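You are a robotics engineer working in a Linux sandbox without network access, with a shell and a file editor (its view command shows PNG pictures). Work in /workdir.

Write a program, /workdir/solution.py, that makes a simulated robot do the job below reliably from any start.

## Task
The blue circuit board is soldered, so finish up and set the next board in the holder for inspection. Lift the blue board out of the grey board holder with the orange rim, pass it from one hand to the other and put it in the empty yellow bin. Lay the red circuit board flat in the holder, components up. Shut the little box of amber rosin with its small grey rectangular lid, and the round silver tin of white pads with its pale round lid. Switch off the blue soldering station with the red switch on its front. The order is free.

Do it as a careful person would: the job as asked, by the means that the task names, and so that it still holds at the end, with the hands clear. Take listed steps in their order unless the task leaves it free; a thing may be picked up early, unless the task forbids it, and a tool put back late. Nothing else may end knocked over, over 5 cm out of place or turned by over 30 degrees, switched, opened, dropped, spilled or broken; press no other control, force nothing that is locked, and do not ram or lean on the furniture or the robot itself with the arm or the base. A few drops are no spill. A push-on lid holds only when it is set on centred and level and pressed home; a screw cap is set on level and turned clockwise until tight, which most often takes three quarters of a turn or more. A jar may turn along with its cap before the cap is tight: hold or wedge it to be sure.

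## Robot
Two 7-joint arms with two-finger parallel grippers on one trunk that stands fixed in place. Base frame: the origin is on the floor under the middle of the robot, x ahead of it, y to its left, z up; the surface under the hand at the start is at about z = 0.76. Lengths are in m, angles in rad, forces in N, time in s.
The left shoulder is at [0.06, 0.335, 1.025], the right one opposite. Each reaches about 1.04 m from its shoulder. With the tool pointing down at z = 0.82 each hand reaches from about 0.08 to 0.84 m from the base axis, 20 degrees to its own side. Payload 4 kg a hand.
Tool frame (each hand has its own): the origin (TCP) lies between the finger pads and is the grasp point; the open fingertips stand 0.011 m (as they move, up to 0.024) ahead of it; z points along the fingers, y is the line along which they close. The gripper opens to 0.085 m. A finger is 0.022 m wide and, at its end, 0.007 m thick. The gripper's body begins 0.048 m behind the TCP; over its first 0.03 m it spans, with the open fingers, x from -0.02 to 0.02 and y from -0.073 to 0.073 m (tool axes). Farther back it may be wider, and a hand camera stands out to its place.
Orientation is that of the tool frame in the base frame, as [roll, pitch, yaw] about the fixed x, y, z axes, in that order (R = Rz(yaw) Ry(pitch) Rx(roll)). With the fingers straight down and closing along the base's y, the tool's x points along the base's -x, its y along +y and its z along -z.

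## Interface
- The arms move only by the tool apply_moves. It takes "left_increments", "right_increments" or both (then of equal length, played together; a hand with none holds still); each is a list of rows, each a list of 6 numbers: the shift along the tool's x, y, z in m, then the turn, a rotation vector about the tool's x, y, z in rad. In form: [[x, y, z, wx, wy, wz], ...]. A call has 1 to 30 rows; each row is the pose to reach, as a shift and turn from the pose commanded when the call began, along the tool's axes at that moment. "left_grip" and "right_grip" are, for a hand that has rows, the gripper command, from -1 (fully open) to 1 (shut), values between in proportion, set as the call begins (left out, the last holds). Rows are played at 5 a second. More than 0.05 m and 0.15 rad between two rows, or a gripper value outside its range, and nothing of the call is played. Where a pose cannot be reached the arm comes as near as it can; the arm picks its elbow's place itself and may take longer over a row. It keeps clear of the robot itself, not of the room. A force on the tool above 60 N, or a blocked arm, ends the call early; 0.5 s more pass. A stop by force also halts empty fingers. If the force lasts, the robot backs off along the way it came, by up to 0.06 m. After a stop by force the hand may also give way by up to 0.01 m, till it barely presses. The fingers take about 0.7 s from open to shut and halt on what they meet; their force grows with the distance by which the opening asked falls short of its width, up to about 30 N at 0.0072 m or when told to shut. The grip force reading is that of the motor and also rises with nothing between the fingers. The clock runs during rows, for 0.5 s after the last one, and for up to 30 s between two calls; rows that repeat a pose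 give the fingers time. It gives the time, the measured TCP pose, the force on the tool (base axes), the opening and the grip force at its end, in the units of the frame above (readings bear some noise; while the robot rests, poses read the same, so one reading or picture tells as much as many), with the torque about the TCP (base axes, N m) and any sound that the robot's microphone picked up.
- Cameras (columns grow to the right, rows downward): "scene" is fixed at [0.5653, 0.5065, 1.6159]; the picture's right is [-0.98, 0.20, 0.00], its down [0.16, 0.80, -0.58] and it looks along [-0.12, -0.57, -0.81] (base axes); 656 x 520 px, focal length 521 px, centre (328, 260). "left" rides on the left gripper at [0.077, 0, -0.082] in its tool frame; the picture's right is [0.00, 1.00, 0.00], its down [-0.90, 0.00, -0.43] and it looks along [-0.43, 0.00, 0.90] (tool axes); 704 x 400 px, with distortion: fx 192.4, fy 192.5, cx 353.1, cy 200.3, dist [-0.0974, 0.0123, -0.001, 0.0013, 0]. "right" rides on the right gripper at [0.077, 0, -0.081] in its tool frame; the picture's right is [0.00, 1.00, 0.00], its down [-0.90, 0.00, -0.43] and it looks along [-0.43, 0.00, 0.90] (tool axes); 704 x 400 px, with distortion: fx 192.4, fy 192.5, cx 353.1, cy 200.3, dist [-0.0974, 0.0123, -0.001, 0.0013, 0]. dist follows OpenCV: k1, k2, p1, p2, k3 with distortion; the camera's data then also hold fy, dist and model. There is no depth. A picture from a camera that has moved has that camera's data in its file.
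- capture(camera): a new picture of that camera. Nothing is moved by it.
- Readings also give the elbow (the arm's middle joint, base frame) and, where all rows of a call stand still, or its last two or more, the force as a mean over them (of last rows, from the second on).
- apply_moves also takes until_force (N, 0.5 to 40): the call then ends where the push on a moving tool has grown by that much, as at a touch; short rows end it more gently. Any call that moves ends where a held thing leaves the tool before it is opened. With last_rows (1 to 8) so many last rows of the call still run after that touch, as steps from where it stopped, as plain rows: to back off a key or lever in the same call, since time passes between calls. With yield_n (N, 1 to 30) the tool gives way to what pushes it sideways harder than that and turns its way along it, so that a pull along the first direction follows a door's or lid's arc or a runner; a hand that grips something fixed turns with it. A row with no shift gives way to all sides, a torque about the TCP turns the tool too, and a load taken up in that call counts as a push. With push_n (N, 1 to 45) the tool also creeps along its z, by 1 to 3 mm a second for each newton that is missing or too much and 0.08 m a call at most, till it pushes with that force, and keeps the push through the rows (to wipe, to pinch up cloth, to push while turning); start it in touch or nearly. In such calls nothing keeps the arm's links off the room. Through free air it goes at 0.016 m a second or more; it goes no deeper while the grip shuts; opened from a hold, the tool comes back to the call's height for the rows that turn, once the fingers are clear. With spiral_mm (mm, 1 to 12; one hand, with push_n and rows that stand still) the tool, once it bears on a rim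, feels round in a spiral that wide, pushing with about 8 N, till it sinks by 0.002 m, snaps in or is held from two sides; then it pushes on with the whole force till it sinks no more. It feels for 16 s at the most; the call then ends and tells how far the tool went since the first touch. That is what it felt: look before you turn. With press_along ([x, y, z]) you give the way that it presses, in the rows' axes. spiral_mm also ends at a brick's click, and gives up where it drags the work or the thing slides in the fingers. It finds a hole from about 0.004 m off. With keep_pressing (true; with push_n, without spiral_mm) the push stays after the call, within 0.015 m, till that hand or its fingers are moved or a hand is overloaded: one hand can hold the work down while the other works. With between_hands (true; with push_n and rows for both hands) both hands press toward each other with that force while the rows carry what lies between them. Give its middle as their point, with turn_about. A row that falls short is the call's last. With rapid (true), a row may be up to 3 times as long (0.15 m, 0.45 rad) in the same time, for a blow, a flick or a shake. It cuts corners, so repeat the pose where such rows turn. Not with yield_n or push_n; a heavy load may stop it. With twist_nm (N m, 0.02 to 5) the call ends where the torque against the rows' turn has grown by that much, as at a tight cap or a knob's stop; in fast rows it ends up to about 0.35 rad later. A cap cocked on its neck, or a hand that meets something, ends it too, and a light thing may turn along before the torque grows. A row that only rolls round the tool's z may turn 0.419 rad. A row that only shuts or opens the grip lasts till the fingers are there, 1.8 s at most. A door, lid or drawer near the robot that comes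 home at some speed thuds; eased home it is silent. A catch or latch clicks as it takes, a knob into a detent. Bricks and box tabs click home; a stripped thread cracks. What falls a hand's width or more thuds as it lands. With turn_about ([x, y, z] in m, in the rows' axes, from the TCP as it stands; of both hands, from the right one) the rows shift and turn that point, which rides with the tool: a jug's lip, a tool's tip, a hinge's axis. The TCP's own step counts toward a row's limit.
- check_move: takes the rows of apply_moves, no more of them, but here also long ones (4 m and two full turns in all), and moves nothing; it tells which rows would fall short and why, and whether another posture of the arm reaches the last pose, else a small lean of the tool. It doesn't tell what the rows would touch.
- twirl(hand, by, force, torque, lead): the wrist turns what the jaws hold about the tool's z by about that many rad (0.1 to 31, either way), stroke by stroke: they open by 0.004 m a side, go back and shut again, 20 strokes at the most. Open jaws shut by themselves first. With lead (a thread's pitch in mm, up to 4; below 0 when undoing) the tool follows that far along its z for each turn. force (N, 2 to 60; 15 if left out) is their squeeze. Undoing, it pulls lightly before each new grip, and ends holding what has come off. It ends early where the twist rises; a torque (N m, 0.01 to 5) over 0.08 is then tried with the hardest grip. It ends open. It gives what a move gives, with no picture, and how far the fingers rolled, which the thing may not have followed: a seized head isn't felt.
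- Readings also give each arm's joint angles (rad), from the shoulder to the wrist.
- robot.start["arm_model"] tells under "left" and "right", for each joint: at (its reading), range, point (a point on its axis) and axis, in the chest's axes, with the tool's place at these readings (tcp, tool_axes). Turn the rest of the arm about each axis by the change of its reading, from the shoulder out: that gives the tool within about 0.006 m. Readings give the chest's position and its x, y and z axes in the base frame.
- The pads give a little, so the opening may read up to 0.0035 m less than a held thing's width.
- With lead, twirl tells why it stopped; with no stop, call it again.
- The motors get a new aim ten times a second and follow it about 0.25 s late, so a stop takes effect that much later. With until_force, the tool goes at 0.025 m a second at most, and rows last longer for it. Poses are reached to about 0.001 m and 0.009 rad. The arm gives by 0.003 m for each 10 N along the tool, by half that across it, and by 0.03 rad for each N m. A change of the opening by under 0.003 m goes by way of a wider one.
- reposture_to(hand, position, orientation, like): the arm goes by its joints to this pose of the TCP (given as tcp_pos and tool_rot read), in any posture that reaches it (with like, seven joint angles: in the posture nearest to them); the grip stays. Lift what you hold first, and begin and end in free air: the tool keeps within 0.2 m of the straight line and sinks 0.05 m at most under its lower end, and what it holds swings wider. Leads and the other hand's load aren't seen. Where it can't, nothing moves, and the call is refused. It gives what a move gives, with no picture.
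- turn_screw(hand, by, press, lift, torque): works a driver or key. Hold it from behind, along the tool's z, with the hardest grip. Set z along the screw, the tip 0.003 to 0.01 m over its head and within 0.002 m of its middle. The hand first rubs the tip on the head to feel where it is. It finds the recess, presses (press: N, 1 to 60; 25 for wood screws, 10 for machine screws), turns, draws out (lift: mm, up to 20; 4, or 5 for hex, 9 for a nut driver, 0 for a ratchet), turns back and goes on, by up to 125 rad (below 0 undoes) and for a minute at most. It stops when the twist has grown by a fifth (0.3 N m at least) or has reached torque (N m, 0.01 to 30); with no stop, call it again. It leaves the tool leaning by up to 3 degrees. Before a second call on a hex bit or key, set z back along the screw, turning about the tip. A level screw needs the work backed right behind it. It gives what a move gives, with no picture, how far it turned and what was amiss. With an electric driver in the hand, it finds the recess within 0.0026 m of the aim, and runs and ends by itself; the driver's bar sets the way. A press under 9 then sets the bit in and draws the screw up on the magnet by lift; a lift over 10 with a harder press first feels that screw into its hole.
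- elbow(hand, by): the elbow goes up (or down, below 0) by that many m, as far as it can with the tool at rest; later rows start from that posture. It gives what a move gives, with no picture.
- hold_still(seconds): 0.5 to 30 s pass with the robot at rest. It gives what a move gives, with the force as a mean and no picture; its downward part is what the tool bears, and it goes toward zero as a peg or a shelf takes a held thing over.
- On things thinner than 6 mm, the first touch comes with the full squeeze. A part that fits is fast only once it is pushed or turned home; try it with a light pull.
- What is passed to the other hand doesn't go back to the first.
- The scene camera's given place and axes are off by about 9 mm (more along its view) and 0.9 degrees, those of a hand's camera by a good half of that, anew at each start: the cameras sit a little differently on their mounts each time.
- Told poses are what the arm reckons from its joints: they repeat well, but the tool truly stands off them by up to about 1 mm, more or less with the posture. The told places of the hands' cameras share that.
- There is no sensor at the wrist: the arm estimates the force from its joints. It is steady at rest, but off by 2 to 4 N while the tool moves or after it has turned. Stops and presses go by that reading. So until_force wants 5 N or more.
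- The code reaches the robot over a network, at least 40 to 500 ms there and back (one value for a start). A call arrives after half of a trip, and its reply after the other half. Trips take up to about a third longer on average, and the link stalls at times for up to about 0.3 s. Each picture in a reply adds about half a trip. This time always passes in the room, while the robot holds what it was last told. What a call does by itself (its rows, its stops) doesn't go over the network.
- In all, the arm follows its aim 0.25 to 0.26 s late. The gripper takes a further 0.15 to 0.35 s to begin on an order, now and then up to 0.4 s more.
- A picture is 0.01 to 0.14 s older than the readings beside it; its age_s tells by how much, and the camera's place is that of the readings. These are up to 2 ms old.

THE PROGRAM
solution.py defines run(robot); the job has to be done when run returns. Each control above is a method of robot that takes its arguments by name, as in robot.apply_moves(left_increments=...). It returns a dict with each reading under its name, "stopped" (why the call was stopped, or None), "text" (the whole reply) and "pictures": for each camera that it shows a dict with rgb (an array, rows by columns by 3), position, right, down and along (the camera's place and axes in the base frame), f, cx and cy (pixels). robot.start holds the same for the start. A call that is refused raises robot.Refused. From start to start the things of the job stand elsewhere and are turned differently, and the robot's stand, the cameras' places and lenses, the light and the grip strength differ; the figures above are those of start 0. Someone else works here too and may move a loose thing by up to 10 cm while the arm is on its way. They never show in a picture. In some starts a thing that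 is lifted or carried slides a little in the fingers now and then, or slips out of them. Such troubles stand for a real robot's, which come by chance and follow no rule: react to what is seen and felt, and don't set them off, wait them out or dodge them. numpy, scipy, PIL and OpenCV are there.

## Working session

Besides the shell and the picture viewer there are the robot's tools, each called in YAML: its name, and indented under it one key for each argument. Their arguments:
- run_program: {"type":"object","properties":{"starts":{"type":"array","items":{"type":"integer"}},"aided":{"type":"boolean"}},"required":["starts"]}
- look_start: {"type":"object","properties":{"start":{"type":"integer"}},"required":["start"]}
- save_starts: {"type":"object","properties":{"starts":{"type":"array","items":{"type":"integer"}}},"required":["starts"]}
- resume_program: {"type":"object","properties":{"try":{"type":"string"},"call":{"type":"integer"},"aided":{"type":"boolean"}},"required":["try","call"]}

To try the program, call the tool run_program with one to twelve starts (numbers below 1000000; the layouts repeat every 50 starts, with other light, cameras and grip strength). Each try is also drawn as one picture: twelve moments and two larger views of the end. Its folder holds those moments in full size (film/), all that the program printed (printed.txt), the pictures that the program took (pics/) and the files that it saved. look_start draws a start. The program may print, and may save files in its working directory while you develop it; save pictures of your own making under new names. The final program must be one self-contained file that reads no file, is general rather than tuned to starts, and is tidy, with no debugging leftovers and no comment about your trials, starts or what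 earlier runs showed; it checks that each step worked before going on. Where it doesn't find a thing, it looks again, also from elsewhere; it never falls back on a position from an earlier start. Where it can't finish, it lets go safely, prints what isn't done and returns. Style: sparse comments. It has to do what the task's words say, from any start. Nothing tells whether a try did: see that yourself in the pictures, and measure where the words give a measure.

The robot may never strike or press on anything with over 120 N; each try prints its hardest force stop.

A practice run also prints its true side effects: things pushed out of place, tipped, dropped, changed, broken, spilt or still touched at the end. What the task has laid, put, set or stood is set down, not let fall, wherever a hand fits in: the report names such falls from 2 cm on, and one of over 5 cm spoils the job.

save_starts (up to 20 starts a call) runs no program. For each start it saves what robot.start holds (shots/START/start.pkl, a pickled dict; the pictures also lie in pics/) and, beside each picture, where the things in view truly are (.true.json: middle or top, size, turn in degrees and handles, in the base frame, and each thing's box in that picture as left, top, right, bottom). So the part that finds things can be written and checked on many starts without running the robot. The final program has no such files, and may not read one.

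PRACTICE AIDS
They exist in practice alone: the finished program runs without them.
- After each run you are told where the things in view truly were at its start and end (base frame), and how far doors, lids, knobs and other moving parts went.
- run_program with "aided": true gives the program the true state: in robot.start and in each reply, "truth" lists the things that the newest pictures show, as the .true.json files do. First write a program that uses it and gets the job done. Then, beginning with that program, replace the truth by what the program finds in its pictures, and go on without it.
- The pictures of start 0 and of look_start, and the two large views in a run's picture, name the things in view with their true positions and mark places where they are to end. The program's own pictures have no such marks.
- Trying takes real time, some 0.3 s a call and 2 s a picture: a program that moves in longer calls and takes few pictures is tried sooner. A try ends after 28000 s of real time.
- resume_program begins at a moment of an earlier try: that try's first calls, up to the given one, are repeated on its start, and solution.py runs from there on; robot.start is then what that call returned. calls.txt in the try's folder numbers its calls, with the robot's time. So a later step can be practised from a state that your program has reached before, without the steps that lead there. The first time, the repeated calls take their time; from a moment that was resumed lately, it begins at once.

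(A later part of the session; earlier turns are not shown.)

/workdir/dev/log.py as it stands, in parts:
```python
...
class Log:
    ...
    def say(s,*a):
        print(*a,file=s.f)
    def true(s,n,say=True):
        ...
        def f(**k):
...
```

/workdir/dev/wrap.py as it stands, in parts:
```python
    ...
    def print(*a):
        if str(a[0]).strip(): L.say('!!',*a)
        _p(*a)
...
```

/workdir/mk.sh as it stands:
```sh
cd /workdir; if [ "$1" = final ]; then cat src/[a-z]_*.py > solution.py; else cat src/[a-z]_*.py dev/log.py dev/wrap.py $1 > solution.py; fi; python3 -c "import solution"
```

```bash
cd /workdir && cat src/e_bench.py
```

```text
# ---------------------------------------------------------------- looking, picking and carrying

SAFE = 0.89
PARK = {"left": down((0.36, 0.47, 1.02), 1.5), "right": down((0.38, -0.45, 1.02), -1.5)}
SURVEY = {
    "left": [(0.42, 0.33, 0.97, 0.5, 0), (0.42, 0.10, 0.92, 0.3, 0), (0.58, 0.12, 0.90, 0.8, 0),
             (0.42, 0.05, 0.89, 1.5, 0), (0.55, 0.18, 0.90, 2.3, 0), (0.60, 0.12, 0.90, PI, -0.9),
             (0.50, 0.10, 0.89, PI, -0.4), (0.42, 0.20, 0.94, 4.3, 0)],
    "right": [(0.45, -0.05, 0.90, -0.2, 0), (0.60, -0.10, 0.90, -0.4, 0), (0.60, -0.28, 0.90, -0.6, 0),
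              (0.56, -0.36, 0.90, -1.6, 0), (0.52, -0.20, 0.89, -2.4, 0), (0.60, -0.12, 0.89, PI, -0.9),
              (0.52, -0.25, 0.89, PI, -0.4), (0.50, 0.0, 0.90, -4.3, 0)],
}
WHOLE_BENCH = (0.6, 0.02), (0.42, 0.58)


class Bench:
    def __init__(self, robot):
        readings = dict(robot.start)
        self.left, self.right = self.hands = Hand(robot, "left", readings), Hand(robot, "right", readings)
        self.places = {}

    def park(self, hand):
        if not hand.is_at(PARK[hand.side], 0.01):
            hand.rise(0.96)
            hand.move(PARK[hand.side], 0.045)

    def use(self, hand):
        self.park(self.left if hand is self.right else self.right)
        return hand

    def nearer_hand(self, *things):
        for hand in self.hands:
            if hand.load in things:
                return hand
        spots = np.array([at(self.whereabouts(thing)) for thing in things])
        return self.use(min(self.hands, key=lambda hand: norm(spots - hand.chain.shoulder, axis=1).max()))

    def clearance(self, frames, width, ignore=(), load=np.zeros((0, 3))):
        """The least distance between the known things and a hand at any of these poses."""
        shape = np.vstack([hand_points(width), load])
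        points = np.vstack([at(frame, shape) for frame in frames])
        return min([thing.distance(pose, points).min() for thing, pose in self.places.items() if thing not in ignore] + [1.0])

    def travel(self, hand, goal, opening=None):
        """Bring an empty hand to the goal from above."""
        hand.rise(SAFE)
        above = at_height(goal, max(SAFE, goal[2, 3]))
        if self.clearance(hand.line(above, 0.03), hand.width) < 0.005:
            for frame in (hand.aim, above):
                hand.move(shift(x=-0.1) @ frame, 0.04)
        hand.move(above, 0.04, opening)
        if goal[2, 3] < SAFE:
            hand.move(goal)

    def carry(self, hand, goal, ignore=()):
        """Bring the load to the goal, no higher than it takes to clear what is in the way."""
        corners = at(hand.held, hand.load.outline(24)[0] * 1.1)
        ends = [shift(z=TABLE + 0.04 - at(frame, corners)[:, 2].min()) @ frame for frame in (hand.aim, goal)]
        for extra in np.arange(0, 0.09, 0.01):
            begin, end = (at_height(frame, max(frame[2, 3], low[2, 3] + extra)) for frame, low in zip((hand.aim, goal), ends))
            if self.clearance(hand.line(end, 0.015, begin=begin), hand.width, (hand.load, *ignore), corners) > 0.008:
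                break
        for frame in (begin, end, goal):
            if not np.allclose(frame, hand.aim, atol=1e-3):
                hand.move(frame, 0.025)

    def look(self, hand):
        return View(hand, hand.call("capture", camera=hand.side)["pictures"][hand.side])

    def look_past_load(self, hand):
        view = self.look(hand)
        if hand.load:
            view.hide(at(view.tool @ hand.held, hand.load.outline(64)[0] * 1.1))
        return view

    def survey(self, hand):
        """Picture the bench from many sides; the first time, also measure the camera's mount."""
        self.use(hand).rise(SAFE)
        views = []
        for *position, yaw, tilt in SURVEY[hand.side]:
            hand.move(down(position, yaw, tilt), 0.04, None if hand.load else 0.085)
            views.append(self.look_past_load(hand))
        if not hand.survey:
            hand.mount = calibrate(views)
            for view in views:
                view.take_mount()
        hand.survey = views

    def recognise(self, views, thing, middle, half, askew=False):
        """Search the views for the thing and note its place. Returns its pose, or None."""
        levels = {BLUE: (BED, 0.0, BIN_FLOOR)}.get(thing, (0.0,))
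        tries = [(z, LYING) for z in levels] + [(z, ASKEW) for z in (0.005, 0.014, 0.023, 0.032) if askew]
        pose, share = None, 0.0
        for z, slack in tries:
            pose, share = max((pose, share), search(views, thing, shift(*middle, TABLE + z), half, slack), key=lambda found: found[1])
            if share > (thing.sure + 0.9) / 2:
                break
        if share < thing.sure:
            return None
        self.places[thing] = right_way_round(views, thing, pose) if thing in (BLUE, RED) else pose
        return self.places[thing]

    def whereabouts(self, thing):
        """Where the thing was last seen; a thing that is lost is sought all over the bench."""
        for hand in sorted(self.hands, key=lambda hand: hand.is_at(PARK[hand.side], 0.01)):
            if thing not in self.places:
                self.survey(hand)
                self.recognise(hand.survey, thing, *WHOLE_BENCH, askew=True)
        if thing not in self.places:
            raise Setback(f"the {thing.name} is nowhere to be seen")
        return self.places[thing]

    def viewpoints(self, hand, spot, yaw):
        """Two poses side by side from which the camera sees the spot, as near to this yaw as may be."""
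        homeward = (hand.chain.shoulder - spot)[:2] / norm((hand.chain.shoulder - spot)[:2])
        for back in (0, 0.04, -0.04, 0.08, -0.08, 0.12, 0.17):
            for swing in (0, 0.4, -0.4, 0.9, -0.9, 1.5, -1.5, 2.3, -2.3):
                middle = down((*spot[:2] + back * homeward, SAFE), yaw + swing) @ shift(x=-0.06 if hand.load else 0)
                pair = [middle @ shift(y=-0.03), middle @ shift(y=0.03)]
                if at(inv(middle), spot)[0] > -0.015 and self.clearance(pair, 0.085) > 0.012 and hand.reaches(*pair):
                    return pair
        raise Setback("there is no place to look from")

    def inspect(self, hand, spot, yaw=None):
        views = []
        for frame in self.viewpoints(hand, spot, hand.chain.split(hand.aim)[5] if yaw is None else yaw):
            self.travel(hand, frame, None if hand.load else 0.085)
            views.append(self.look_past_load(hand))
        return views

    def locate(self, hand, thing, yaw=None):
        """Look at the thing closely; if it is not there, look from another side, then everywhere."""
        yaw = hand.chain.split(hand.aim)[5] if yaw is None else yaw
        for _ in range(2):
            spot = at(self.whereabouts(thing))
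            self.use(hand)
            for swing in (0.0, 1.6):
                views = self.inspect(hand, spot, yaw + swing)
                pose = self.recognise(views, thing, spot[:2], 0.13, askew=True)
                if pose is not None and norm((at(pose) - spot)[:2]) > 0.02:
                    views = self.inspect(hand, at(pose), yaw + swing)
                    pose = self.recognise(views, thing, at(pose)[:2], 0.03, askew=True)
                if pose is not None:
                    return pose, views
            del self.places[thing]
        raise Setback(f"the {thing.name} could not be made out")

    def choose(self, hand, frames, width, ignore=(), extra=None):
        """Index of the reachable pose with the most room around it and the least turning to get there."""
        now = hand.chain.split(hand.aim)[5]
        costs = []
        for index, frame in enumerate(frames):
            room = self.clearance([frame, at_height(frame, SAFE)], width, ignore)
            cost = 0.05 * abs(hand.chain.split(frame)[5] - now) + 100 * max(0.0, 0.015 - room)
            costs.append((cost + (extra[index] if extra else 0), index, room))
        for _, index, room in sorted(costs):
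            if room > -0.002 and hand.reaches(frames[index], at_height(frames[index], SAFE - 0.02)):
                return index
        return None

    def pick(self, hand, thing, grips, opening, width, costs=None):
        """Take the thing by one of the grips: tool poses in its frame, for the fingers shut on it."""
        pose = self.whereabouts(thing)
        index = self.choose(hand, [pose @ grip for grip in grips], opening, (thing, HOLDER), costs)
        pose, views = self.locate(hand, thing, None if index is None else hand.chain.split(pose @ grips[index])[5])
        index = self.choose(hand, [pose @ grip for grip in grips], opening, (thing, HOLDER), costs)
        if index is None:
            raise Setback(f"the {thing.name} cannot be reached")
        grip = grips[index]
        self.travel(hand, shift(z=0.03) @ pose @ grip, opening)
        views.append(self.look(hand))
        if fit(views[-1:], thing, pose)[1] < 0.7 * thing.sure:
            raise Setback(f"the {thing.name} is no longer where it was")
        pose = self.places[thing] = fit(views, thing, pose)[0]

        hand.settle(shift(z=0.009) @ pose @ grip)
        goal = shift(z=-0.009) @ hand.aim
        if thing.hue is None:
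            growth = tip(width) - tip(opening)
            if hand.feel(shift(z=-growth - 0.004) @ goal):
                goal = at_height(goal, hand.pose[2, 3] + growth + 0.0004)
            hand.move(goal)
        else:
            hand.feel(goal)
        if hand.pose[2, 3] > (pose @ grip)[2, 3] + 0.0025:
            raise Setback(f"the fingers met something beside the {thing.name}")
        if abs(hand.grip(0) - width) > 0.003:
            hand.grip(opening)
            raise Setback(f"the fingers missed the {thing.name}")
        hand.load, hand.held, hand.held_width = thing, inv(hand.pose) @ pose, hand.width
        hand.move(shift(z=0.012) @ hand.aim, 0.005)

    def check_load(self, hand):
        """False if the load is gone; it is then taken to lie under the hand."""
        if hand.load and hand.width < hand.held_width - 0.004:
            self.places[hand.load] = shift(*at(hand.pose @ hand.held)[:2], TABLE)
            hand.load = None
        return hand.load is not None

    def measure_load(self, hand, view):
        """Find how the load sits in the fingers now."""
        thing = hand.load
        if not self.check_load(hand):
            raise Setback(f"the {thing.name} has slipped out")
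        if thing.hue is None:
            slips = [shift(x=x) for x in (0, 0.003, -0.003, 0.006, -0.006)]
            slack = (0.01, 0.01, 0.0002, 0.005, 0.005, 0.005)
        else:
            slips = [shift(x=x) @ turn(z=a) for a in (0, 0.1, -0.1, 0.22, -0.22) for x in (0, 0.004, -0.004)]
            slack = (0.01, 0.01, 0.0005, 0.02, 0.02, 0.5)
        best, best_share = hand.held, 0.0
        for slip in slips:
            held, share = fit([view], thing, slip @ hand.held, slack, held=True)
            if share > best_share + 0.1:
                best, best_share = held, share
        if best_share > 0.4:
            hand.held = best

    def let_go(self, hand):
        self.places[hand.load] = hand.pose @ hand.held
        hand.load = None
        hand.grip(hand.width + 0.011)
        hand.play(hand.line(shift(z=0.03) @ hand.aim, 0.008))

    def put_back(self, hand):
        """Set the load down where it was taken from."""
        goal = self.places[hand.load] @ inv(hand.held)
        self.carry(hand, shift(z=0.015) @ goal)
        hand.feel(shift(z=-0.07) @ goal)
        self.let_go(hand)
```

```bash
cd /workdir && cat src/g_job.py
```

```text
# ---------------------------------------------------------------- the job

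def capacitor_grips(board, tilts=(0.0,)):
    """Grips on a board's capacitor and their costs: best is to close toward the board's middle."""
    spot = capacitor(board)
    ways = [(swing, tilt) for tilt in tilts for swing in np.arange(24) * PI / 12]
    grips = [down(spot + (0, 0, 0.0062 + 0.011 * np.sin(abs(tilt)) / 2), bearing(spot) + PI / 2 + swing, tilt) @ shift(z=-tip(0.008))
             for swing, tilt in ways]
    return grips, [abs(np.sin(swing)) + 10 * abs(tilt) for swing, tilt in ways]


class Job(Bench):
    def __init__(self, robot):
        super().__init__(robot)
        self.passed = False
        self.tries = 0

    def take_stock(self):
        for hand in (self.right, self.left):
            if not hand.survey:
                self.survey(hand)
        views = self.left.survey + self.right.survey
        for thing in (STATION, HOLDER, BLUE, RED, BIN, TIN, TIN_LID, ROSIN, ROSIN_LID):
            self.recognise(views, thing, *WHOLE_BENCH)
        monitor = find_monitor(views)
        if monitor is not None:
            self.places[MONITOR] = monitor

    def switch_off(self):
        station = self.whereabouts(STATION)
        hand = self.use(self.left)
        station = station @ turn(z=PI if station[0, 0] < 0 else 0)
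        front = station @ shift(0.002 - STATION.half[0], 0, 0.045) @ turn(y=-PI / 2)

        def look_at_front(sideways):
            self.travel(hand, station @ down((-0.15, sideways, 0.09), PI, -1.0), 0.085)
            return self.look(hand)

        def glow(view):
            display = fuse([view], grid(front @ shift(0.025), (0.012, 0.035), 0.001), lambda rgb: rgb[..., 0] - rgb[..., 2])
            return np.mean(display > 60)

        views = [look_at_front(sideways) for sideways in (0.02, -0.04)]
        if self.tries and glow(views[-1]) < 0.02:
            return
        switch, share = search(views, SWITCH, front @ shift(-0.012), (0.008, 0.045), (0.02, 0.02, 0.004, 0.001, 0.001, 0.5))
        if share < SWITCH.sure:
            raise Setback("the red switch could not be made out")
        off_side = at(switch, (0, 0, SWITCH.top)) - (0, 0, 0.006)
        touch = down(off_side, yaw_of(station) + PI, -0.9) @ shift(-0.011, 0, -tip(0))
        inward = station[:3, 0]
        hand.move(shift(*-0.04 * inward) @ shift(z=0.02) @ touch, opening=0)
        hand.move(shift(*-0.012 * inward) @ touch)
        hand.feel(shift(*0.012 * inward) @ touch, 8 + 3 * self.tries, 0.001)
        hand.play(hand.line(shift(*-0.05 * inward) @ shift(z=0.02) @ touch, 0.015))
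        if glow(look_at_front(-0.04)) > 0.02:
            raise Setback("the station's display is still lit")

    def pass_blue_board(self):
        giver, taker = self.use(self.right), self.left
        if not giver.load:
            grips, costs = capacitor_grips(BLUE, (0.0, 0.15, -0.15, 0.3, -0.3))
            self.pick(giver, BLUE, grips, 0.018, 0.008, costs)
        take = down((0.022, 0, 0.001), 0, -0.95) @ shift(z=-0.009)
        backed = shift(z=-0.06)
        options = []
        for z, x, y, yaw in itertools.product((0.045, 0.065, 0.085), (0.42, 0.49), (0.03, -0.03, -0.09), (1.57, 2.0, 1.2)):
            board = shift(x, y, TABLE + z) @ turn(z=yaw)
            below = min(thing.distance(pose, at(at_height(board, TABLE))) for thing, pose in self.places.items() if thing is not BLUE)
            options.append((z - 0.2 * min(below, 0.06) + 0.002 * abs(yaw - 1.57), board))
        board = next((board for _, board in sorted(options, key=lambda option: option[0])
                      if self.clearance([board @ take, board @ take @ backed], 0.07, (BLUE,)) > 0.008
                      and giver.reaches(board @ inv(giver.held)) and taker.reaches(board @ take, board @ take @ backed)), None)
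        if board is None:
            raise Setback("there is no room to pass the blue board")
        self.carry(giver, board @ inv(giver.held))
        self.measure_load(giver, self.look(giver))
        self.travel(taker, giver.pose @ giver.held @ take @ backed, 0.068)
        self.measure_load(giver, self.look(giver))
        board = giver.pose @ giver.held
        seen, share = fit([self.look(taker)], BLUE, board, (0.002, 0.002, 0.0005, 0.002, 0.002, 0.01))
        board = seen if share > BLUE.sure else board
        if taker.feel(board @ take, 8, 0.005) or abs(taker.grip(0) - 2 * BLUE.half[1]) > 0.004:
            taker.grip(0.068)
            taker.move(taker.aim @ backed)
            raise Setback("the second hand did not get the blue board")
        taker.load, taker.held, taker.held_width = BLUE, inv(taker.pose) @ board, taker.width
        self.passed = True
        self.let_go(giver)
        giver.move(shift(*-0.08 * board[:3, 0]) @ shift(z=0.03) @ giver.aim)

    def pose_in_bin(self, hand, bin_pose):
        """The tool pose that brings the board to the bin's floor as level as the walls allow."""
        corners = at(hand.held, np.array([(x, y, 0) for x in (-1, 1) for y in (-1, 1)]) * (*BLUE.half, 0))
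        shape = np.vstack([hand_points(hand.width + 0.011), corners])
        for pitch, along, yaw in itertools.product(np.arange(0, 1.0, 0.05), (0, -0.02, -0.035), (0, PI, 0.3, PI - 0.3, PI / 2, -PI / 2)):
            frame = turn(z=yaw) @ shift(along) @ turn(y=-pitch) @ inv(hand.held)
            frame = shift(z=BIN_FLOOR - at(frame, corners)[:, 2].min()) @ frame
            points = at(frame, shape)
            inside = (BIN.half - 0.011 - abs(points[:, :2])).min(1) > 0
            clear = np.where(inside, points[:, 2] > BIN_FLOOR - 1e-4, points[:, 2] > BIN.top + 0.006)
            if clear.all() and hand.reaches(bin_pose @ frame, shift(z=0.08) @ bin_pose @ frame):
                return bin_pose @ frame
        raise Setback("the hand does not fit into the bin")

    def bin_blue_board(self):
        if not self.passed:
            self.pass_blue_board()
        hand = self.use(self.left)
        if not hand.load:
            grips, costs = capacitor_grips(BLUE)
            self.pick(hand, BLUE, grips, 0.018, 0.008, costs)
        goal = self.pose_in_bin(hand, self.whereabouts(BIN))
        self.carry(hand, shift(z=0.068) @ goal)
        bin_pose = self.confirm(hand, BIN)
        goal = self.pose_in_bin(hand, bin_pose)
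        self.carry(hand, shift(z=0.068) @ goal)
        if not hand.feel(shift(z=0.008) @ goal, 8, 0.005):
            hand.feel(shift(z=-0.006) @ goal)
        if not self.check_load(hand) or hand.pose[2, 3] > goal[2, 3] + 0.01:
            raise Setback("the blue board was not brought to the bin's floor")
        self.let_go(hand)
        board = self.recognise(self.inspect(hand, at(self.places[BLUE])), BLUE, at(bin_pose)[:2], 0.08, askew=True)
        if board is None or (abs(at(inv(bin_pose) @ board)[:2]) > BIN.half).any():
            raise Setback("the blue board is not seen in the bin")

    def confirm(self, hand, target):
        """One picture before setting down: how the load sits, and where its target stands now."""
        view = self.look(hand)
        self.measure_load(hand, view)
        view.hide(at(view.tool @ hand.held, hand.load.outline(64)[0] * 1.1))
        pose, share = fit([view], target, self.places[target])
        if share < 0.85 * target.sure:
            if self.recognise([view], target, at(pose)[:2], 0.13) is None:
                self.locate(hand, target)
            raise Setback(f"the {target.name} is no longer where it was")
        self.places[target] = pose
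        return pose

    def lean_red_board(self, hand):
        """Set the board down with one long edge in the pocket and the other on the rim."""
        leaning = shift(0, 0.0028 - RED.half[1], BED) @ turn(x=0.1) @ shift(y=RED.half[1])
        if not hand.load:
            grips, costs = capacitor_grips(RED)
            self.pick(hand, RED, grips, 0.018, 0.008, costs)
        ways = [turn(z=yaw) @ leaning for yaw in (0, PI)]
        holder = self.whereabouts(HOLDER)
        index = self.choose(hand, [holder @ way @ inv(hand.held) for way in ways], 0.02, (RED, HOLDER))
        if index is None:
            self.put_back(hand)
            raise Setback("the holder cannot be reached with this grip")
        self.carry(hand, self.peek_pose(hand, shift(z=0.026) @ holder @ ways[index] @ inv(hand.held)))
        holder = self.confirm(hand, HOLDER)
        self.carry(hand, shift(z=0.016) @ holder @ ways[index] @ inv(hand.held))
        self.measure_load(hand, self.look(hand))
        goal = holder @ ways[index] @ inv(hand.held)
        hand.settle(shift(z=0.01) @ goal)
        hand.feel(shift(z=-0.012) @ hand.aim, step=0.0015)
        if self.check_load(hand):
            self.let_go(hand)

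    def peek_pose(self, hand, above):
        """A pose near `above` in which the load does not hide what is under that pose."""
        yaw = hand.chain.split(above)[5]
        reach = 2 * hand.load.half[1] + 0.008
        for swing in (0, 0.6, -0.6, 1.2, -1.2, 1.6, -1.6):
            frame = shift(*at(turn(z=yaw + swing), (reach, 0, 0))) @ above
            if self.clearance([frame], hand.width, (hand.load,), at(hand.held, hand.load.outline(24)[0])) > 0.007 and hand.reaches(frame):
                return frame
        return shift(*at(turn(z=yaw), (0.02, 0, 0.07))) @ above

    def seat_red_board(self):
        if HOLDER.distance(self.whereabouts(HOLDER), at(self.whereabouts(BLUE))) < 0.005:
            raise Setback("the holder is not empty")
        hand = self.nearer_hand(RED, HOLDER)
        if hand.load or HOLDER.distance(self.places[HOLDER], at(self.places[RED])) > 0.005:
            self.lean_red_board(hand)
        fingers = [down((0, 0, tip(0)), yaw) for yaw in (0, PI)]
        index = self.choose(hand, [shift(z=0.04) @ self.places[HOLDER] @ frame for frame in fingers], 0, (RED, HOLDER))
        yaw = yaw_of(self.places[HOLDER]) + PI * (index or 0)
        holder, views = self.locate(hand, HOLDER, yaw)
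        board, share = search(views, RED, holder @ shift(z=BED + 0.002), 0.02, ASKEW)
        lies = inv(holder) @ board if share > 0.4 else None
        if lies is None or abs(lies[0, 3]) > 0.0065 or abs(lies[1, 3]) > 0.009 or abs(lies[1, 0]) > 0.15:
            self.lean_red_board(hand)
            raise Setback("the red board lay askew on the holder")
        side = np.sign(lies[1, 3] - 0.03 * lies[1, 2])
        yaw = yaw_of(holder) + PI * round(wrap(yaw - yaw_of(holder)) / PI)

        def fingertips(y, z):
            return down(at(holder, (lies[0, 3], side * (y + 0.007), z + tip(0))), yaw)

        edge = RED.half[1] + abs(lies[1, 3])
        self.travel(hand, fingertips(edge - 0.006, 0.028), 0)
        hand.feel(fingertips(edge - 0.006, 0.016), step=0.001)
        level = max(hand.pose[2, 3] - tip(0) - holder[2, 3] - 0.0011, 0.0192)
        hand.move(fingertips(edge + 0.004, level + 0.004))
        hand.move(fingertips(edge + 0.004, level), 0.002)
        hand.feel(fingertips(RED.half[1] - 0.003, level), 8, 0.001)
        hand.move(fingertips(0.007, 0.028))
        hand.feel(fingertips(0.007, 0.010), 10, 0.0015)
        height = hand.pose[2, 3] - tip(0) - holder[2, 3]
        hand.rise(SAFE)
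        if height > BED + RED.top + 0.002:
            raise Setback("the red board still rests on the rim")
        holder, views = self.locate(hand, HOLDER, yaw)
        board, share = fit(views, RED, holder @ shift(lies[0, 3], 0, BED), ASKEW)
        if share < 0.4 or tilt_of(board) > 0.06:
            raise Setback("the red board is not seen to lie flat")

    def shut(self, vessel, lid, seat):
        """Set the lid on, centred and level, and press until it snaps home."""
        hand = self.nearer_hand(vessel, lid)
        if not hand.load:
            if lid.round:
                grips = [down((0, 0, tip(0.063)), yaw) for yaw in np.arange(16) * PI / 8]
                self.pick(hand, lid, grips, 0.072, 0.063)
            else:
                ways = [(down((0, 0, tip(width)), yaw), width) for yaw, width in zip(np.arange(4) * PI / 2, (0.017, 0.034) * 2)]
                frames = [self.places[vessel] @ shift(z=seat) @ grip for grip, _ in ways]
                index = self.choose(hand, frames, 0.04, (vessel, lid), [0.5 * frame[0, 0] for frame in frames])
                if index is None:
                    raise Setback(f"there is no room above the {vessel.name}")
                width = ways[index][1]
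                self.pick(hand, lid, [grip for grip, _ in ways[index % 2::2]], width + 0.01, width)
        ways = [turn(z=yaw) @ shift(z=seat) for yaw in np.arange(0, 2 * PI, PI / 8 if lid.round else PI)]
        frames = [self.places[vessel] @ way @ inv(hand.held) for way in ways]
        index = self.choose(hand, frames, hand.width + 0.011, (vessel, lid), None if lid.round else [0.5 * frame[0, 0] for frame in frames])
        if index is None:
            self.put_back(hand)
            raise Setback(f"the {vessel.name} cannot be reached with this grip")
        self.carry(hand, self.peek_pose(hand, shift(z=0.04 - seat) @ frames[index]))
        goal = self.confirm(hand, vessel) @ ways[index] @ inv(hand.held)
        self.carry(hand, shift(z=0.04 - seat) @ goal)
        hand.settle(shift(z=0.006) @ goal)
        hand.heard.clear()
        if not hand.feel(shift(z=-0.011) @ hand.aim, step=0.001) or not self.check_load(hand):
            raise Setback(f"the {lid.name} did not meet the {vessel.name}")
        hand.press(15)
        if not any("snap" in sound for sound in hand.heard):
            hand.play(hand.line(shift(z=0.025) @ hand.aim, 0.005))
            raise Setback(f"the {lid.name} did not snap home")
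        self.let_go(hand)
        pose, share = fit(self.inspect(hand, at(self.places[vessel])), lid, self.places[vessel] @ shift(z=seat))
        if "pop" in hand.heard[-1] or share < 0.5 or norm((at(pose) - at(self.places[vessel]))[:2]) > 0.004:
            raise Setback(f"the {lid.name} is not seen on the {vessel.name}")

    def shut_tin(self):
        self.shut(TIN, TIN_LID, 0.023)

    def shut_rosin(self):
        self.shut(ROSIN, ROSIN_LID, 0.013)

    def attempt(self, step, task):
        """Try a step until it has worked; if it will not, free the hands and say so."""
        for self.tries in range(6):
            try:
                return step()
            except Setback as setback:
                print(f"{task}: {setback}")
                for hand in self.hands:
                    self.check_load(hand)
        print("NOT DONE:", task)
        for hand in self.hands:
            if hand.load:
                self.put_back(hand)


def run(robot):
    job = Job(robot)
    job.attempt(job.take_stock, "look over the bench")
    job.attempt(job.switch_off, "switch off the soldering station")
    job.attempt(job.shut_tin, "shut the tin")
    job.attempt(job.bin_blue_board, "put the blue board in the bin")
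    job.attempt(job.seat_red_board, "lay the red board in the holder")
    job.attempt(job.shut_rosin, "shut the rosin box")
    job.attempt(lambda: [job.park(hand) for hand in job.hands], "take the hands away")
```

```bash
cd /workdir && python3 - <<'E'
s=open('dev/log.py').read()
s=s.replace("print(*a,file=s.f)","s.f.write(' '.join(map(str,a))+'\\n'); s.f.flush()")
open('dev/log.py','w').write(s)
E
sh mk.sh; cat dev/off.py; cat mont.py
```

```text
import pickle,glob,os,sys,time
for f in sorted(glob.glob('/workdir/src/[a-z]_*.py')): exec(compile(open(f).read(),f,'exec'),globals())
def load(run,cal=True):
    S=pickle.load(open(run+'/shots.pkl','rb')); H={}
    mf=run+'/mount.pkl'; M=pickle.load(open(mf,'rb')) if os.path.exists(mf) else {}
    for c in('left','right'):
        h=Hand.__new__(Hand); h.side=c; h.mount=M.get(c,np.zeros(6)); H[c]=h
    def mk():
        V=[]
        for s in S:
            if s['cam']=='scene': continue
            h=H[s['cam']]; h.readings=s['state']; v=View(h,{**s,'rgb':cv2.imdecode(s['rgb'],1)}); v.s=s; v.cam=s['cam']; v.who=s['who']; v.n=s['n']; V.append(v)
        return V
    V=mk()
    if not M and cal:
        for c in H: H[c].mount=M[c]=calibrate([v for v in V if v.cam==c and 'survey' in v.who][:8])
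        pickle.dump(M,open(mf,'wb')); V=mk()
    return V
def tframe(t): return shift(t['centre'][0],t['centre'][1],t['foot_top_z'][0])@turn(z=np.radians(t.get('yaw') or 0))
def show(ims,cols,name='a',sc=1):
    ims=[np.clip(i,0,255).astype(np.uint8) for i in ims]; ims=[cv2.cvtColor(i,cv2.COLOR_GRAY2RGB) if i.ndim==2 else i for i in ims]
    if sc!=1: ims=[cv2.resize(i,None,fx=sc,fy=sc,interpolation=cv2.INTER_CUBIC if sc>1 else cv2.INTER_AREA) for i in ims]
    h=max(i.shape[0] for i in ims)+2;w=max(i.shape[1] for i in ims)+2
    W=np.zeros((h*((len(ims)+cols-1)//cols),w*cols,3),np.uint8)
    for k,i in enumerate(ims): W[h*(k//cols):h*(k//cols)+i.shape[0],w*(k%cols):w*(k%cols)+i.shape[1]]=i
    cv2.imwrite(f'/workdir/v/{name}.png',W[...,::-1])
import sys
from PIL import Image, ImageDraw
# mont.py out cols scale [crop x0,y0,x1,y1|-] files...
out,cols,sc,crop=sys.argv[1],int(sys.argv[2]),float(sys.argv[3]),sys.argv[4]
ims=[]
for f in sys.argv[5:]:
    im=Image.open(f).convert('RGB')
    if crop!='-': im=im.crop(tuple(map(int,crop.split(','))))
    im=im.resize((int(im.width*sc),int(im.height*sc)),Image.BICUBIC)
    ImageDraw.Draw(im).text((2,2),'/'.join(f.split('/')[-3::2]),fill=(0,255,255))
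    ims.append(im)
w=max(i.width for i in ims);h=max(i.height for i in ims)
W=Image.new('RGB',(w*cols,h*((len(ims)+cols-1)//cols)))
for i,im in enumerate(ims): W.paste(im,(w*(i%cols),h*(i//cols)))
W.save('v/'+out+'.png')
```

run_program:
  starts: [0]
  aided: true

```text
start 0: the program ran to its end; ended at 446 s after 302 calls; force stops 0; side effects: none; picture: runs/011_start0/film.png
truly, at the start (base frame, m): blue power board middle [0.58, 0.07, 0.779], turned -90.0 degrees; yellow parts bin middle [0.324, 0.282, 0.79], turned 0.0 degrees; salvaged circuit board middle [0.366, -0.043, 0.765], turned 174.0 degrees; board holder bed top [0.58, 0.07, 0.774], turned -90.0 degrees; rosin box middle [0.562, -0.375, 0.766], turned 11.0 degrees; alcohol pad tin middle [0.448, 0.087, 0.771], turned 40.0 degrees; soldering station switch middle [0.743, 0.084, 0.803], turned to 12.0 degrees (shut -12.0, open 12.0); laptop fan wheel middle [0.349, -0.254, 0.785], turned to 0.0 degrees (shut 0.0, open 360.0); battery lock slider middle [0.309, -0.231, 0.791], slid to 0.0 (shut 0.0, open 0.003); card reader middle [0.526, -0.19, 0.764], turned 77.0 degrees; drive caddy middle [0.466, -0.294, 0.785], turned -96.0 degrees; dust brush middle [0.524, 0.008, 0.765], turned 90.0 degrees; alcohol tin lid middle [0.32, 0.07, 0.761], turned -90.0 degrees; board holder middle [0.58, 0.07, 0.77], turned -90.0 degrees; rosin box lid middle [0.59, -0.28, 0.762], turned -90.0 degrees; iron cord middle [0.62, 0.195, 0.771]
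truly, at the end (base frame, m): blue power board middle [0.321, 0.281, 0.769], turned -89.0 degrees; yellow parts bin middle [0.324, 0.282, 0.79], turned 0.0 degrees; salvaged circuit board middle [0.58, 0.07, 0.779], turned 90.0 degrees; board holder bed top [0.58, 0.07, 0.774], turned -90.0 degrees; rosin box middle [0.564, -0.376, 0.766], turned 11.0 degrees; alcohol pad tin middle [0.449, 0.086, 0.771], turned 40.0 degrees; soldering station switch middle [0.743, 0.084, 0.801], turned to -12.0 degrees (shut -12.0, open 12.0); memory module middle [0.354, -0.391, 0.786], turned -96.0 degrees; laptop middle [0.383, -0.384, 0.78], turned -96.0 degrees; memory module middle [0.344, -0.39, 0.782], turned -96.0 degrees; solder reel middle [0.45, 0.463, 0.793], turned -90.0 degrees; pad plus key middle [0.37, 0.55, 0.778], slid to -0.0 (shut 0.0, open 0.003); laptop lid middle [0.384, -0.384, 0.764], turned to -0.0 degrees (shut 0.0, open 130.0); drive caddy middle [0.466, -0.294, 0.785], turned -96.0 degrees; mouse main button middle [0.542, -0.499, 0.779], slid to -0.0 (shut 0.0, open 0.001); laptop fan wheel middle [0.349, -0.254, 0.785], turned to 0.0 degrees (shut 0.0, open 360.0)
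truly, parts that move: soldering station switch turns from -12 (shut) to 12 (open) degrees: 12 at the start, -12 to 12 on the way, -12 at the end; laptop fan wheel turns from 0 (shut) to 360 (open) degrees: 0 at the start, 0 to 0 on the way, 0 at the end; battery lock slider slides from 0 (shut) to 3 (open) mm: 0 at the start, 0 to 0 on the way, 0 at the end; pad plus key slides from 0 (shut) to 3 (open) mm: -0 at the start, -0 to -0 on the way, -0 at the end; pad minus key slides from 0 (shut) to 3 (open) mm: -0 at the start, -0 to -0 on the way, -0 at the end; pad enter key slides from 0 (shut) to 3 (open) mm: -0 at the start, -0 to -0 on the way, -0 at the end; pad six key slides from 0 (shut) to 3 (open) mm: -0 at the start, -0 to -0 on the way, -0 at the end; pad nine key slides from 0 (shut) to 3 (open) mm: -0 at the start, -0 to -0 on the way, -0 at the end
```

```bash
cd /workdir; grep -E '##|!!|TRUE|heard|Trace|Error' runs/011_start0/log.txt | cut -c1-220
```

```text
  ## rec soldering station 813.0 119.8 760.6 yaw 180.0 tilt 0.0  shares [0.83]
  ## rec board holder 580.2 69.7 760.1 yaw 90.0 tilt 0.0 ERR 0.2 -0.3 0.1 yaw 0.0 truetilt 0 shares [1.0, 0.47, 0.43, 0.43, 0.5]
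  ## rec blue board 580.5 69.5 774.3 yaw -90.1 tilt 0.0 ERR 0.5 -0.5 0.8 yaw -0.1 truetilt 0 shares [0.98, 0.27, 0.3]
  ## rec red board 366.6 -43.6 760.0 yaw 174.3 tilt 0.0 ERR 0.6 -0.6 0.5 yaw 0.3 truetilt 0 shares [0.69]
  ## rec yellow bin 325.1 281.2 759.5 yaw 90.2 tilt 0.0 ERR 1.1 -0.8 -0.5 yaw 0.2 truetilt 0 shares [1.0]
  ## rec tin 448.7 86.6 759.9 yaw 0.0 tilt 0.0 ERR 0.7 -0.4 0.4 yaw 0.0 truetilt 0 shares [0.81, 0.41, 0.44, 0.35, 0.22]
  ## rec tin lid 320.8 69.4 759.8 yaw -0.1 tilt 0.0 ERR 0.8 -0.6 0.3 yaw 0.0 truetilt 0 shares [0.99, 0.24, 0.18, 0.27, 0.38]
  ## rec rosin box 561.7 -376.5 759.9 yaw 11.1 tilt 0.0 ERR -0.3 -1.5 0.4 yaw 0.1 truetilt 0 shares [0.93, 0.32, 0.3, 0.31, 0.27]
  ## rec rosin lid 589.8 -281.3 759.9 yaw 90.1 tilt 0.0 ERR -0.2 -1.3 -0.1 yaw 0.1 truetilt 0 shares [1.0, 0.42, 0.46, 0.29, 0.56]
45 79s l feel<switch_off 715.3 83.2 804.8 | -3.14 -0.90 -0.00 F -0.6 -0.1 0.7 w 0.0 q 0.9 1.0 0.5 1.8 -0.4 -0.3 -0.3 heard: click stopped in row 16 (left hand): the force on the tool changed by as much as was asked; the 
  ## rec tin lid 320.5 69.6 760.0 yaw -0.0 tilt 0.0 ERR 0.5 -0.4 0.5 yaw 0.0 truetilt 0 shares [1.0, 0.5, 0.3, 0.23, 0.23]
  ## fit:pick tin lid 320.3 69.5 760.0 yaw 3.8 tilt 0.0 ERR 0.3 -0.5 0.5 yaw 0.0 truetilt 0 shares [1.0]
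  ## fit:pick tin lid 320.4 69.6 760.0 yaw -0.1 tilt 0.0 ERR 0.4 -0.4 0.5 yaw 0.0 truetilt 0 shares [1.0]
  ## slid [0.1 0.  0. ] [0.3 0.5 0. ]
  ## held tin lid 378.6 86.9 799.7 yaw -0.1 tilt 0.1 ERR 0.6 -1.1 0.2 yaw 0.0 truetilt 0 shares [1.0, 1.0, 1.0, 1.0, 1.0]
  ## fit:confirm tin 448.3 86.2 760.0 yaw 0.0 tilt 0.0 ERR 0.3 -0.8 0.5 yaw 0.0 truetilt 0 shares [1.0]
71 111s l press<shut<shut_tin 448.5 86.6 802.0 | 3.14 -0.00 -0.00 F -1.1 1.5 15.1 w 62.9 q 1.0 0.7 0.6 1.8 -0.6 0.8 -0.0 heard: snap
  ## fit:shut tin lid 449.1 86.2 783.0 yaw 0.0 tilt 0.0 ERR 0.1 0.2 -0.5 yaw 0.0 truetilt 0 shares [1.0]
  ## rec blue board 580.1 68.5 774.2 yaw -90.2 tilt 0.0 ERR 0.1 -1.5 0.7 yaw -0.2 truetilt 0 shares [0.98, 0.38, 0.46, 0.47, 0.7]
  ## fit:pick blue board 580.0 68.9 774.4 yaw -90.1 tilt 0.0 ERR 0.0 -1.1 0.9 yaw -0.1 truetilt 0 shares [0.93]
  ## fit:pick blue board 580.0 68.7 774.4 yaw -90.2 tilt 0.0 ERR 0.0 -1.3 0.9 yaw -0.2 truetilt 0 shares [0.96]
!! put the blue board in the bin: the right hand did not arrive (stopped in row 10 (right hand): the held thing left the tool; the commanded pose is now the measured one)
  ## rec blue board 546.5 58.6 778.7 yaw -127.3 tilt 12.3 ERR -0.6 -1.4 0.1 yaw -0.3 truetilt 15 shares [0.62, 0.37, 0.43, 0.47, 0.47, 0.3, 0.51, 0.32]
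  ## rec blue board 546.7 58.7 779.4 yaw -127.1 tilt 13.1 ERR -0.6 -1.2 0.8 yaw -0.1 truetilt 15 shares [0.53, 0.48, 0.37, 0.43, 0.38, 0.67, 0.36, 0.27]
  ## fit:pick blue board 546.8 59.2 779.4 yaw -127.1 tilt 13.1 ERR -0.5 -0.8 0.8 yaw -0.1 truetilt 15 shares [0.84]
  ## fit:pick blue board 546.7 59.0 779.5 yaw -127.1 tilt 13.1 ERR -0.5 -1.0 0.8 yaw -0.1 truetilt 15 shares [0.88]
  ## slid [ 0.1 -0.2  3.5] [ 3.2  1.2 -0. ]
  ## held blue board 492.2 -32.7 804.3 yaw 86.4 tilt 0.2 ERR -0.7 -0.7 0.8 yaw -0.6 truetilt 1 shares [0.93, 0.91, 0.51, 0.93, 0.93, 0.93, 0.89, 0.93]
  ## slid [ 0.  -0.1  0.2] [ 0.1  0.1 -0. ]
  ## held blue board 492.4 -32.7 804.3 yaw 86.3 tilt 0.2 ERR -0.6 -1.7 0.8 yaw 0.3 truetilt 1 shares [0.93, 0.93, 0.93, 0.93, 0.59, 0.93, 0.93, 0.93]
  ## fit:pass_blue_board blue board 493.5 -30.7 804.4 yaw 86.5 tilt 0.2 ERR 0.5 1.3 0.9 yaw 0.5 truetilt 1 shares [0.78]
  ## slid [-0.6 -0.   0.4] [-1.7  0.6 -2.3]
  ## held blue board 326.2 278.4 858.2 yaw -90.5 tilt 40.0 ERR 2.2 -3.0 4.4 yaw -0.5 truetilt 43 shares [0.47, 0.41, 0.47, 0.46, 0.41, 0.46, 0.45, 0.4]
  ## fit:confirm yellow bin 325.0 281.2 759.4 yaw 90.2 tilt 0.0 ERR 1.0 -0.8 -0.6 yaw 0.2 truetilt 0 shares [1.0]
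  ## rec blue board 320.9 278.2 757.9 yaw -88.7 tilt 7.0 ERR -0.8 -3.0 -5.6 yaw 0.3 truetilt 0 shares [0.37, 0.53, 0.52, 0.79]
  ## rec red board 366.1 -43.5 760.0 yaw 174.2 tilt 0.0 ERR 0.1 -0.5 0.5 yaw 0.2 truetilt 0 shares [0.8]
  ## fit:pick red board 366.2 -43.5 760.1 yaw 173.9 tilt 0.0 ERR 0.2 -0.5 0.6 yaw -0.1 truetilt 0 shares [0.85]
  ## fit:pick red board 366.2 -43.5 760.2 yaw 174.1 tilt 0.0 ERR 0.2 -0.5 0.7 yaw 0.1 truetilt 0 shares [0.83]
  ## slid [ 0.1 -0.   0.1] [-0.2  0.5 -0. ]
  ## held red board 527.5 105.7 802.6 yaw 90.0 tilt 5.6 ERR 0.1 0.7 -1.0 yaw 0.0 truetilt 6 shares [0.98, 0.98, 0.98, 0.98, 0.64, 0.98, 0.98, 0.98]
  ## fit:confirm board holder 580.2 69.6 760.1 yaw 89.9 tilt 0.0 ERR 0.2 -0.4 0.1 yaw -0.1 truetilt 0 shares [1.0]
  ## slid [-0.9  0.4 -0.7] [0.3 0.6 0.1]
  ## held red board 577.0 69.7 793.5 yaw 90.9 tilt 6.2 ERR 0.6 -0.1 -0.0 yaw -0.1 truetilt 6 shares [0.98, 0.98, 0.98, 0.98, 0.67, 0.98, 0.98, 0.98]
  ## rec board holder 580.3 69.3 760.3 yaw 90.1 tilt 0.0 ERR 0.3 -0.7 0.3 yaw 0.1 truetilt 0 shares [1.0, 0.5, 0.52, 0.5, 0.4]
  ## rec board holder 580.4 69.4 760.0 yaw 89.9 tilt 0.0 ERR 0.4 -0.6 -0.0 yaw -0.1 truetilt 0 shares [1.0, 0.55]
  ## fit:seat_red_board red board 579.7 70.2 771.5 yaw 89.3 tilt 5.8 ERR -0.9 0.2 -2.0 yaw -0.7 truetilt 0 shares [0.91, 0.77]
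!! lay the red board in the holder: the red board is not seen to lie flat
  ## rec board holder 580.6 69.5 760.1 yaw 89.9 tilt 0.0 ERR 0.6 -0.5 0.1 yaw -0.1 truetilt 0 shares [1.0, 0.49, 0.49]
  ## rec board holder 580.6 69.4 760.0 yaw 90.0 tilt 0.0 ERR 0.6 -0.6 0.0 yaw -0.0 truetilt 0 shares [1.0, 0.54, 0.52]
  ## fit:seat_red_board red board 579.9 70.1 771.7 yaw 89.2 tilt 5.2 ERR -0.6 0.1 -1.8 yaw -0.8 truetilt 0 shares [0.77, 0.77]
!! lay the red board in the holder: the red board is not seen to lie flat
  ## rec board holder 580.5 69.3 760.1 yaw 90.0 tilt 0.0 ERR 0.5 -0.7 0.1 yaw -0.0 truetilt 0 shares [1.0, 0.52, 0.49]
  ## rec board holder 580.5 69.4 760.0 yaw 89.9 tilt 0.0 ERR 0.5 -0.6 0.0 yaw -0.1 truetilt 0 shares [1.0, 0.51, 0.51, 0.51]
  ## fit:seat_red_board red board 579.8 70.0 772.0 yaw 89.3 tilt 5.0 ERR -0.7 -0.0 -1.6 yaw -0.7 truetilt 0 shares [0.77, 0.77]
!! lay the red board in the holder: the red board is not seen to lie flat
  ## rec board holder 580.5 69.4 760.1 yaw 90.0 tilt 0.0 ERR 0.5 -0.6 0.1 yaw -0.0 truetilt 0 shares [1.0, 0.52, 0.49]
  ## rec board holder 580.7 69.6 759.8 yaw 89.9 tilt 0.0 ERR 0.7 -0.4 -0.2 yaw -0.1 truetilt 0 shares [1.0, 0.46]
  ## fit:seat_red_board red board 580.0 69.9 771.8 yaw 89.4 tilt 5.1 ERR -0.5 -0.1 -1.7 yaw -0.6 truetilt 0 shares [0.75, 0.74]
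!! lay the red board in the holder: the red board is not seen to lie flat
  ## rec board holder 580.6 69.6 759.9 yaw 89.8 tilt 0.0 ERR 0.6 -0.4 -0.1 yaw -0.2 truetilt 0 shares [1.0, 0.48, 0.49, 0.51]
  ## rec board holder 580.7 69.3 760.0 yaw 89.9 tilt 0.0 ERR 0.7 -0.7 0.0 yaw -0.1 truetilt 0 shares [1.0, 0.51, 0.52]
  ## fit:seat_red_board red board 579.9 69.7 772.0 yaw 89.2 tilt 5.7 ERR -0.6 -0.3 -1.5 yaw -0.8 truetilt 0 shares [0.75, 0.74]
!! lay the red board in the holder: the red board is not seen to lie flat
  ## rec board holder 580.5 69.4 760.0 yaw 89.8 tilt 0.0 ERR 0.5 -0.6 -0.0 yaw -0.2 truetilt 0 shares [1.0, 0.48, 0.51]
  ## rec board holder 580.5 69.5 760.0 yaw 90.0 tilt 0.0 ERR 0.5 -0.5 0.0 yaw -0.0 truetilt 0 shares [1.0, 0.52, 0.45, 0.51]
  ## fit:seat_red_board red board 579.8 69.9 771.9 yaw 89.2 tilt 4.0 ERR -0.6 -0.1 -1.6 yaw -0.8 truetilt 0 shares [0.75, 0.77]
!! lay the red board in the holder: the red board is not seen to lie flat
!! NOT DONE: lay the red board in the holder
  ## rec rosin lid 589.9 -281.2 760.0 yaw 89.8 tilt 0.0 ERR -0.1 -1.2 -0.0 yaw -0.2 truetilt 0 shares [1.0, 0.48, 0.45, 0.31, 0.34]
  ## fit:pick rosin lid 590.1 -281.0 760.1 yaw 90.4 tilt 0.0 ERR 0.1 -1.0 0.1 yaw 0.4 truetilt 0 shares [1.0]
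  ## fit:pick rosin lid 590.0 -281.1 760.1 yaw 90.1 tilt 0.0 ERR 0.0 -1.1 0.1 yaw 0.1 truetilt 0 shares [1.0]
  ## slid [-0.  -0.1  0. ] [ 1.3  0.  -0.1]
  ## held rosin lid 584.2 -372.5 799.7 yaw -168.8 tilt 0.4 ERR 0.2 -0.5 -0.3 yaw 0.2 truetilt 0 shares [0.97, 0.94, 0.97, 0.34, 0.0]
  ## fit:confirm rosin box 562.4 -375.5 760.0 yaw 11.5 tilt 0.0 ERR 0.4 -0.5 0.5 yaw 0.5 truetilt 0 shares [1.0]
292 428s r press<shut<shut_rosin 564.8 -375.2 797.6 | -3.14 0.01 -2.95 F -0.5 0.8 16.5 w 16.7 q 0.6 1.1 1.3 1.7 -1.1 1.3 -2.0 heard: snap
  ## fit:shut rosin lid 563.4 -376.7 773.1 yaw 10.9 tilt 0.0 ERR -0.6 -0.7 0.1 yaw -0.1 truetilt 0 shares [1.0]
   TRUE blue power board [[0.321, 0.281, 0.769], -89.0, 0, [0.764, 0.775], None]
   TRUE salvaged circuit board [[0.58, 0.07, 0.779], 90.0, 0, [0.774, 0.785], None]
   TRUE board holder [[0.58, 0.07, 0.77], -90.0, 0, [0.76, 0.78], None]
   TRUE yellow parts bin [[0.324, 0.282, 0.79], 0.0, 0, [0.76, 0.82], None]
   TRUE alcohol pad tin [[0.449, 0.086, 0.771], 40.0, 0, [0.76, 0.783], None]
   TRUE alcohol tin lid [[0.449, 0.086, 0.785], -90.0, 0, [0.783, 0.786], None]
   TRUE rosin box [[0.564, -0.376, 0.766], 11.0, 0, [0.76, 0.773], None]
   TRUE rosin box lid [[0.564, -0.376, 0.775], 11.0, 0, [0.773, 0.777], None]
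   TRUE soldering station switch [[0.743, 0.084, 0.801], None, None, None, -12.0]
   TRUE dust brush [[0.524, 0.008, 0.765], 90.0, 0, [0.76, 0.77], None]
```

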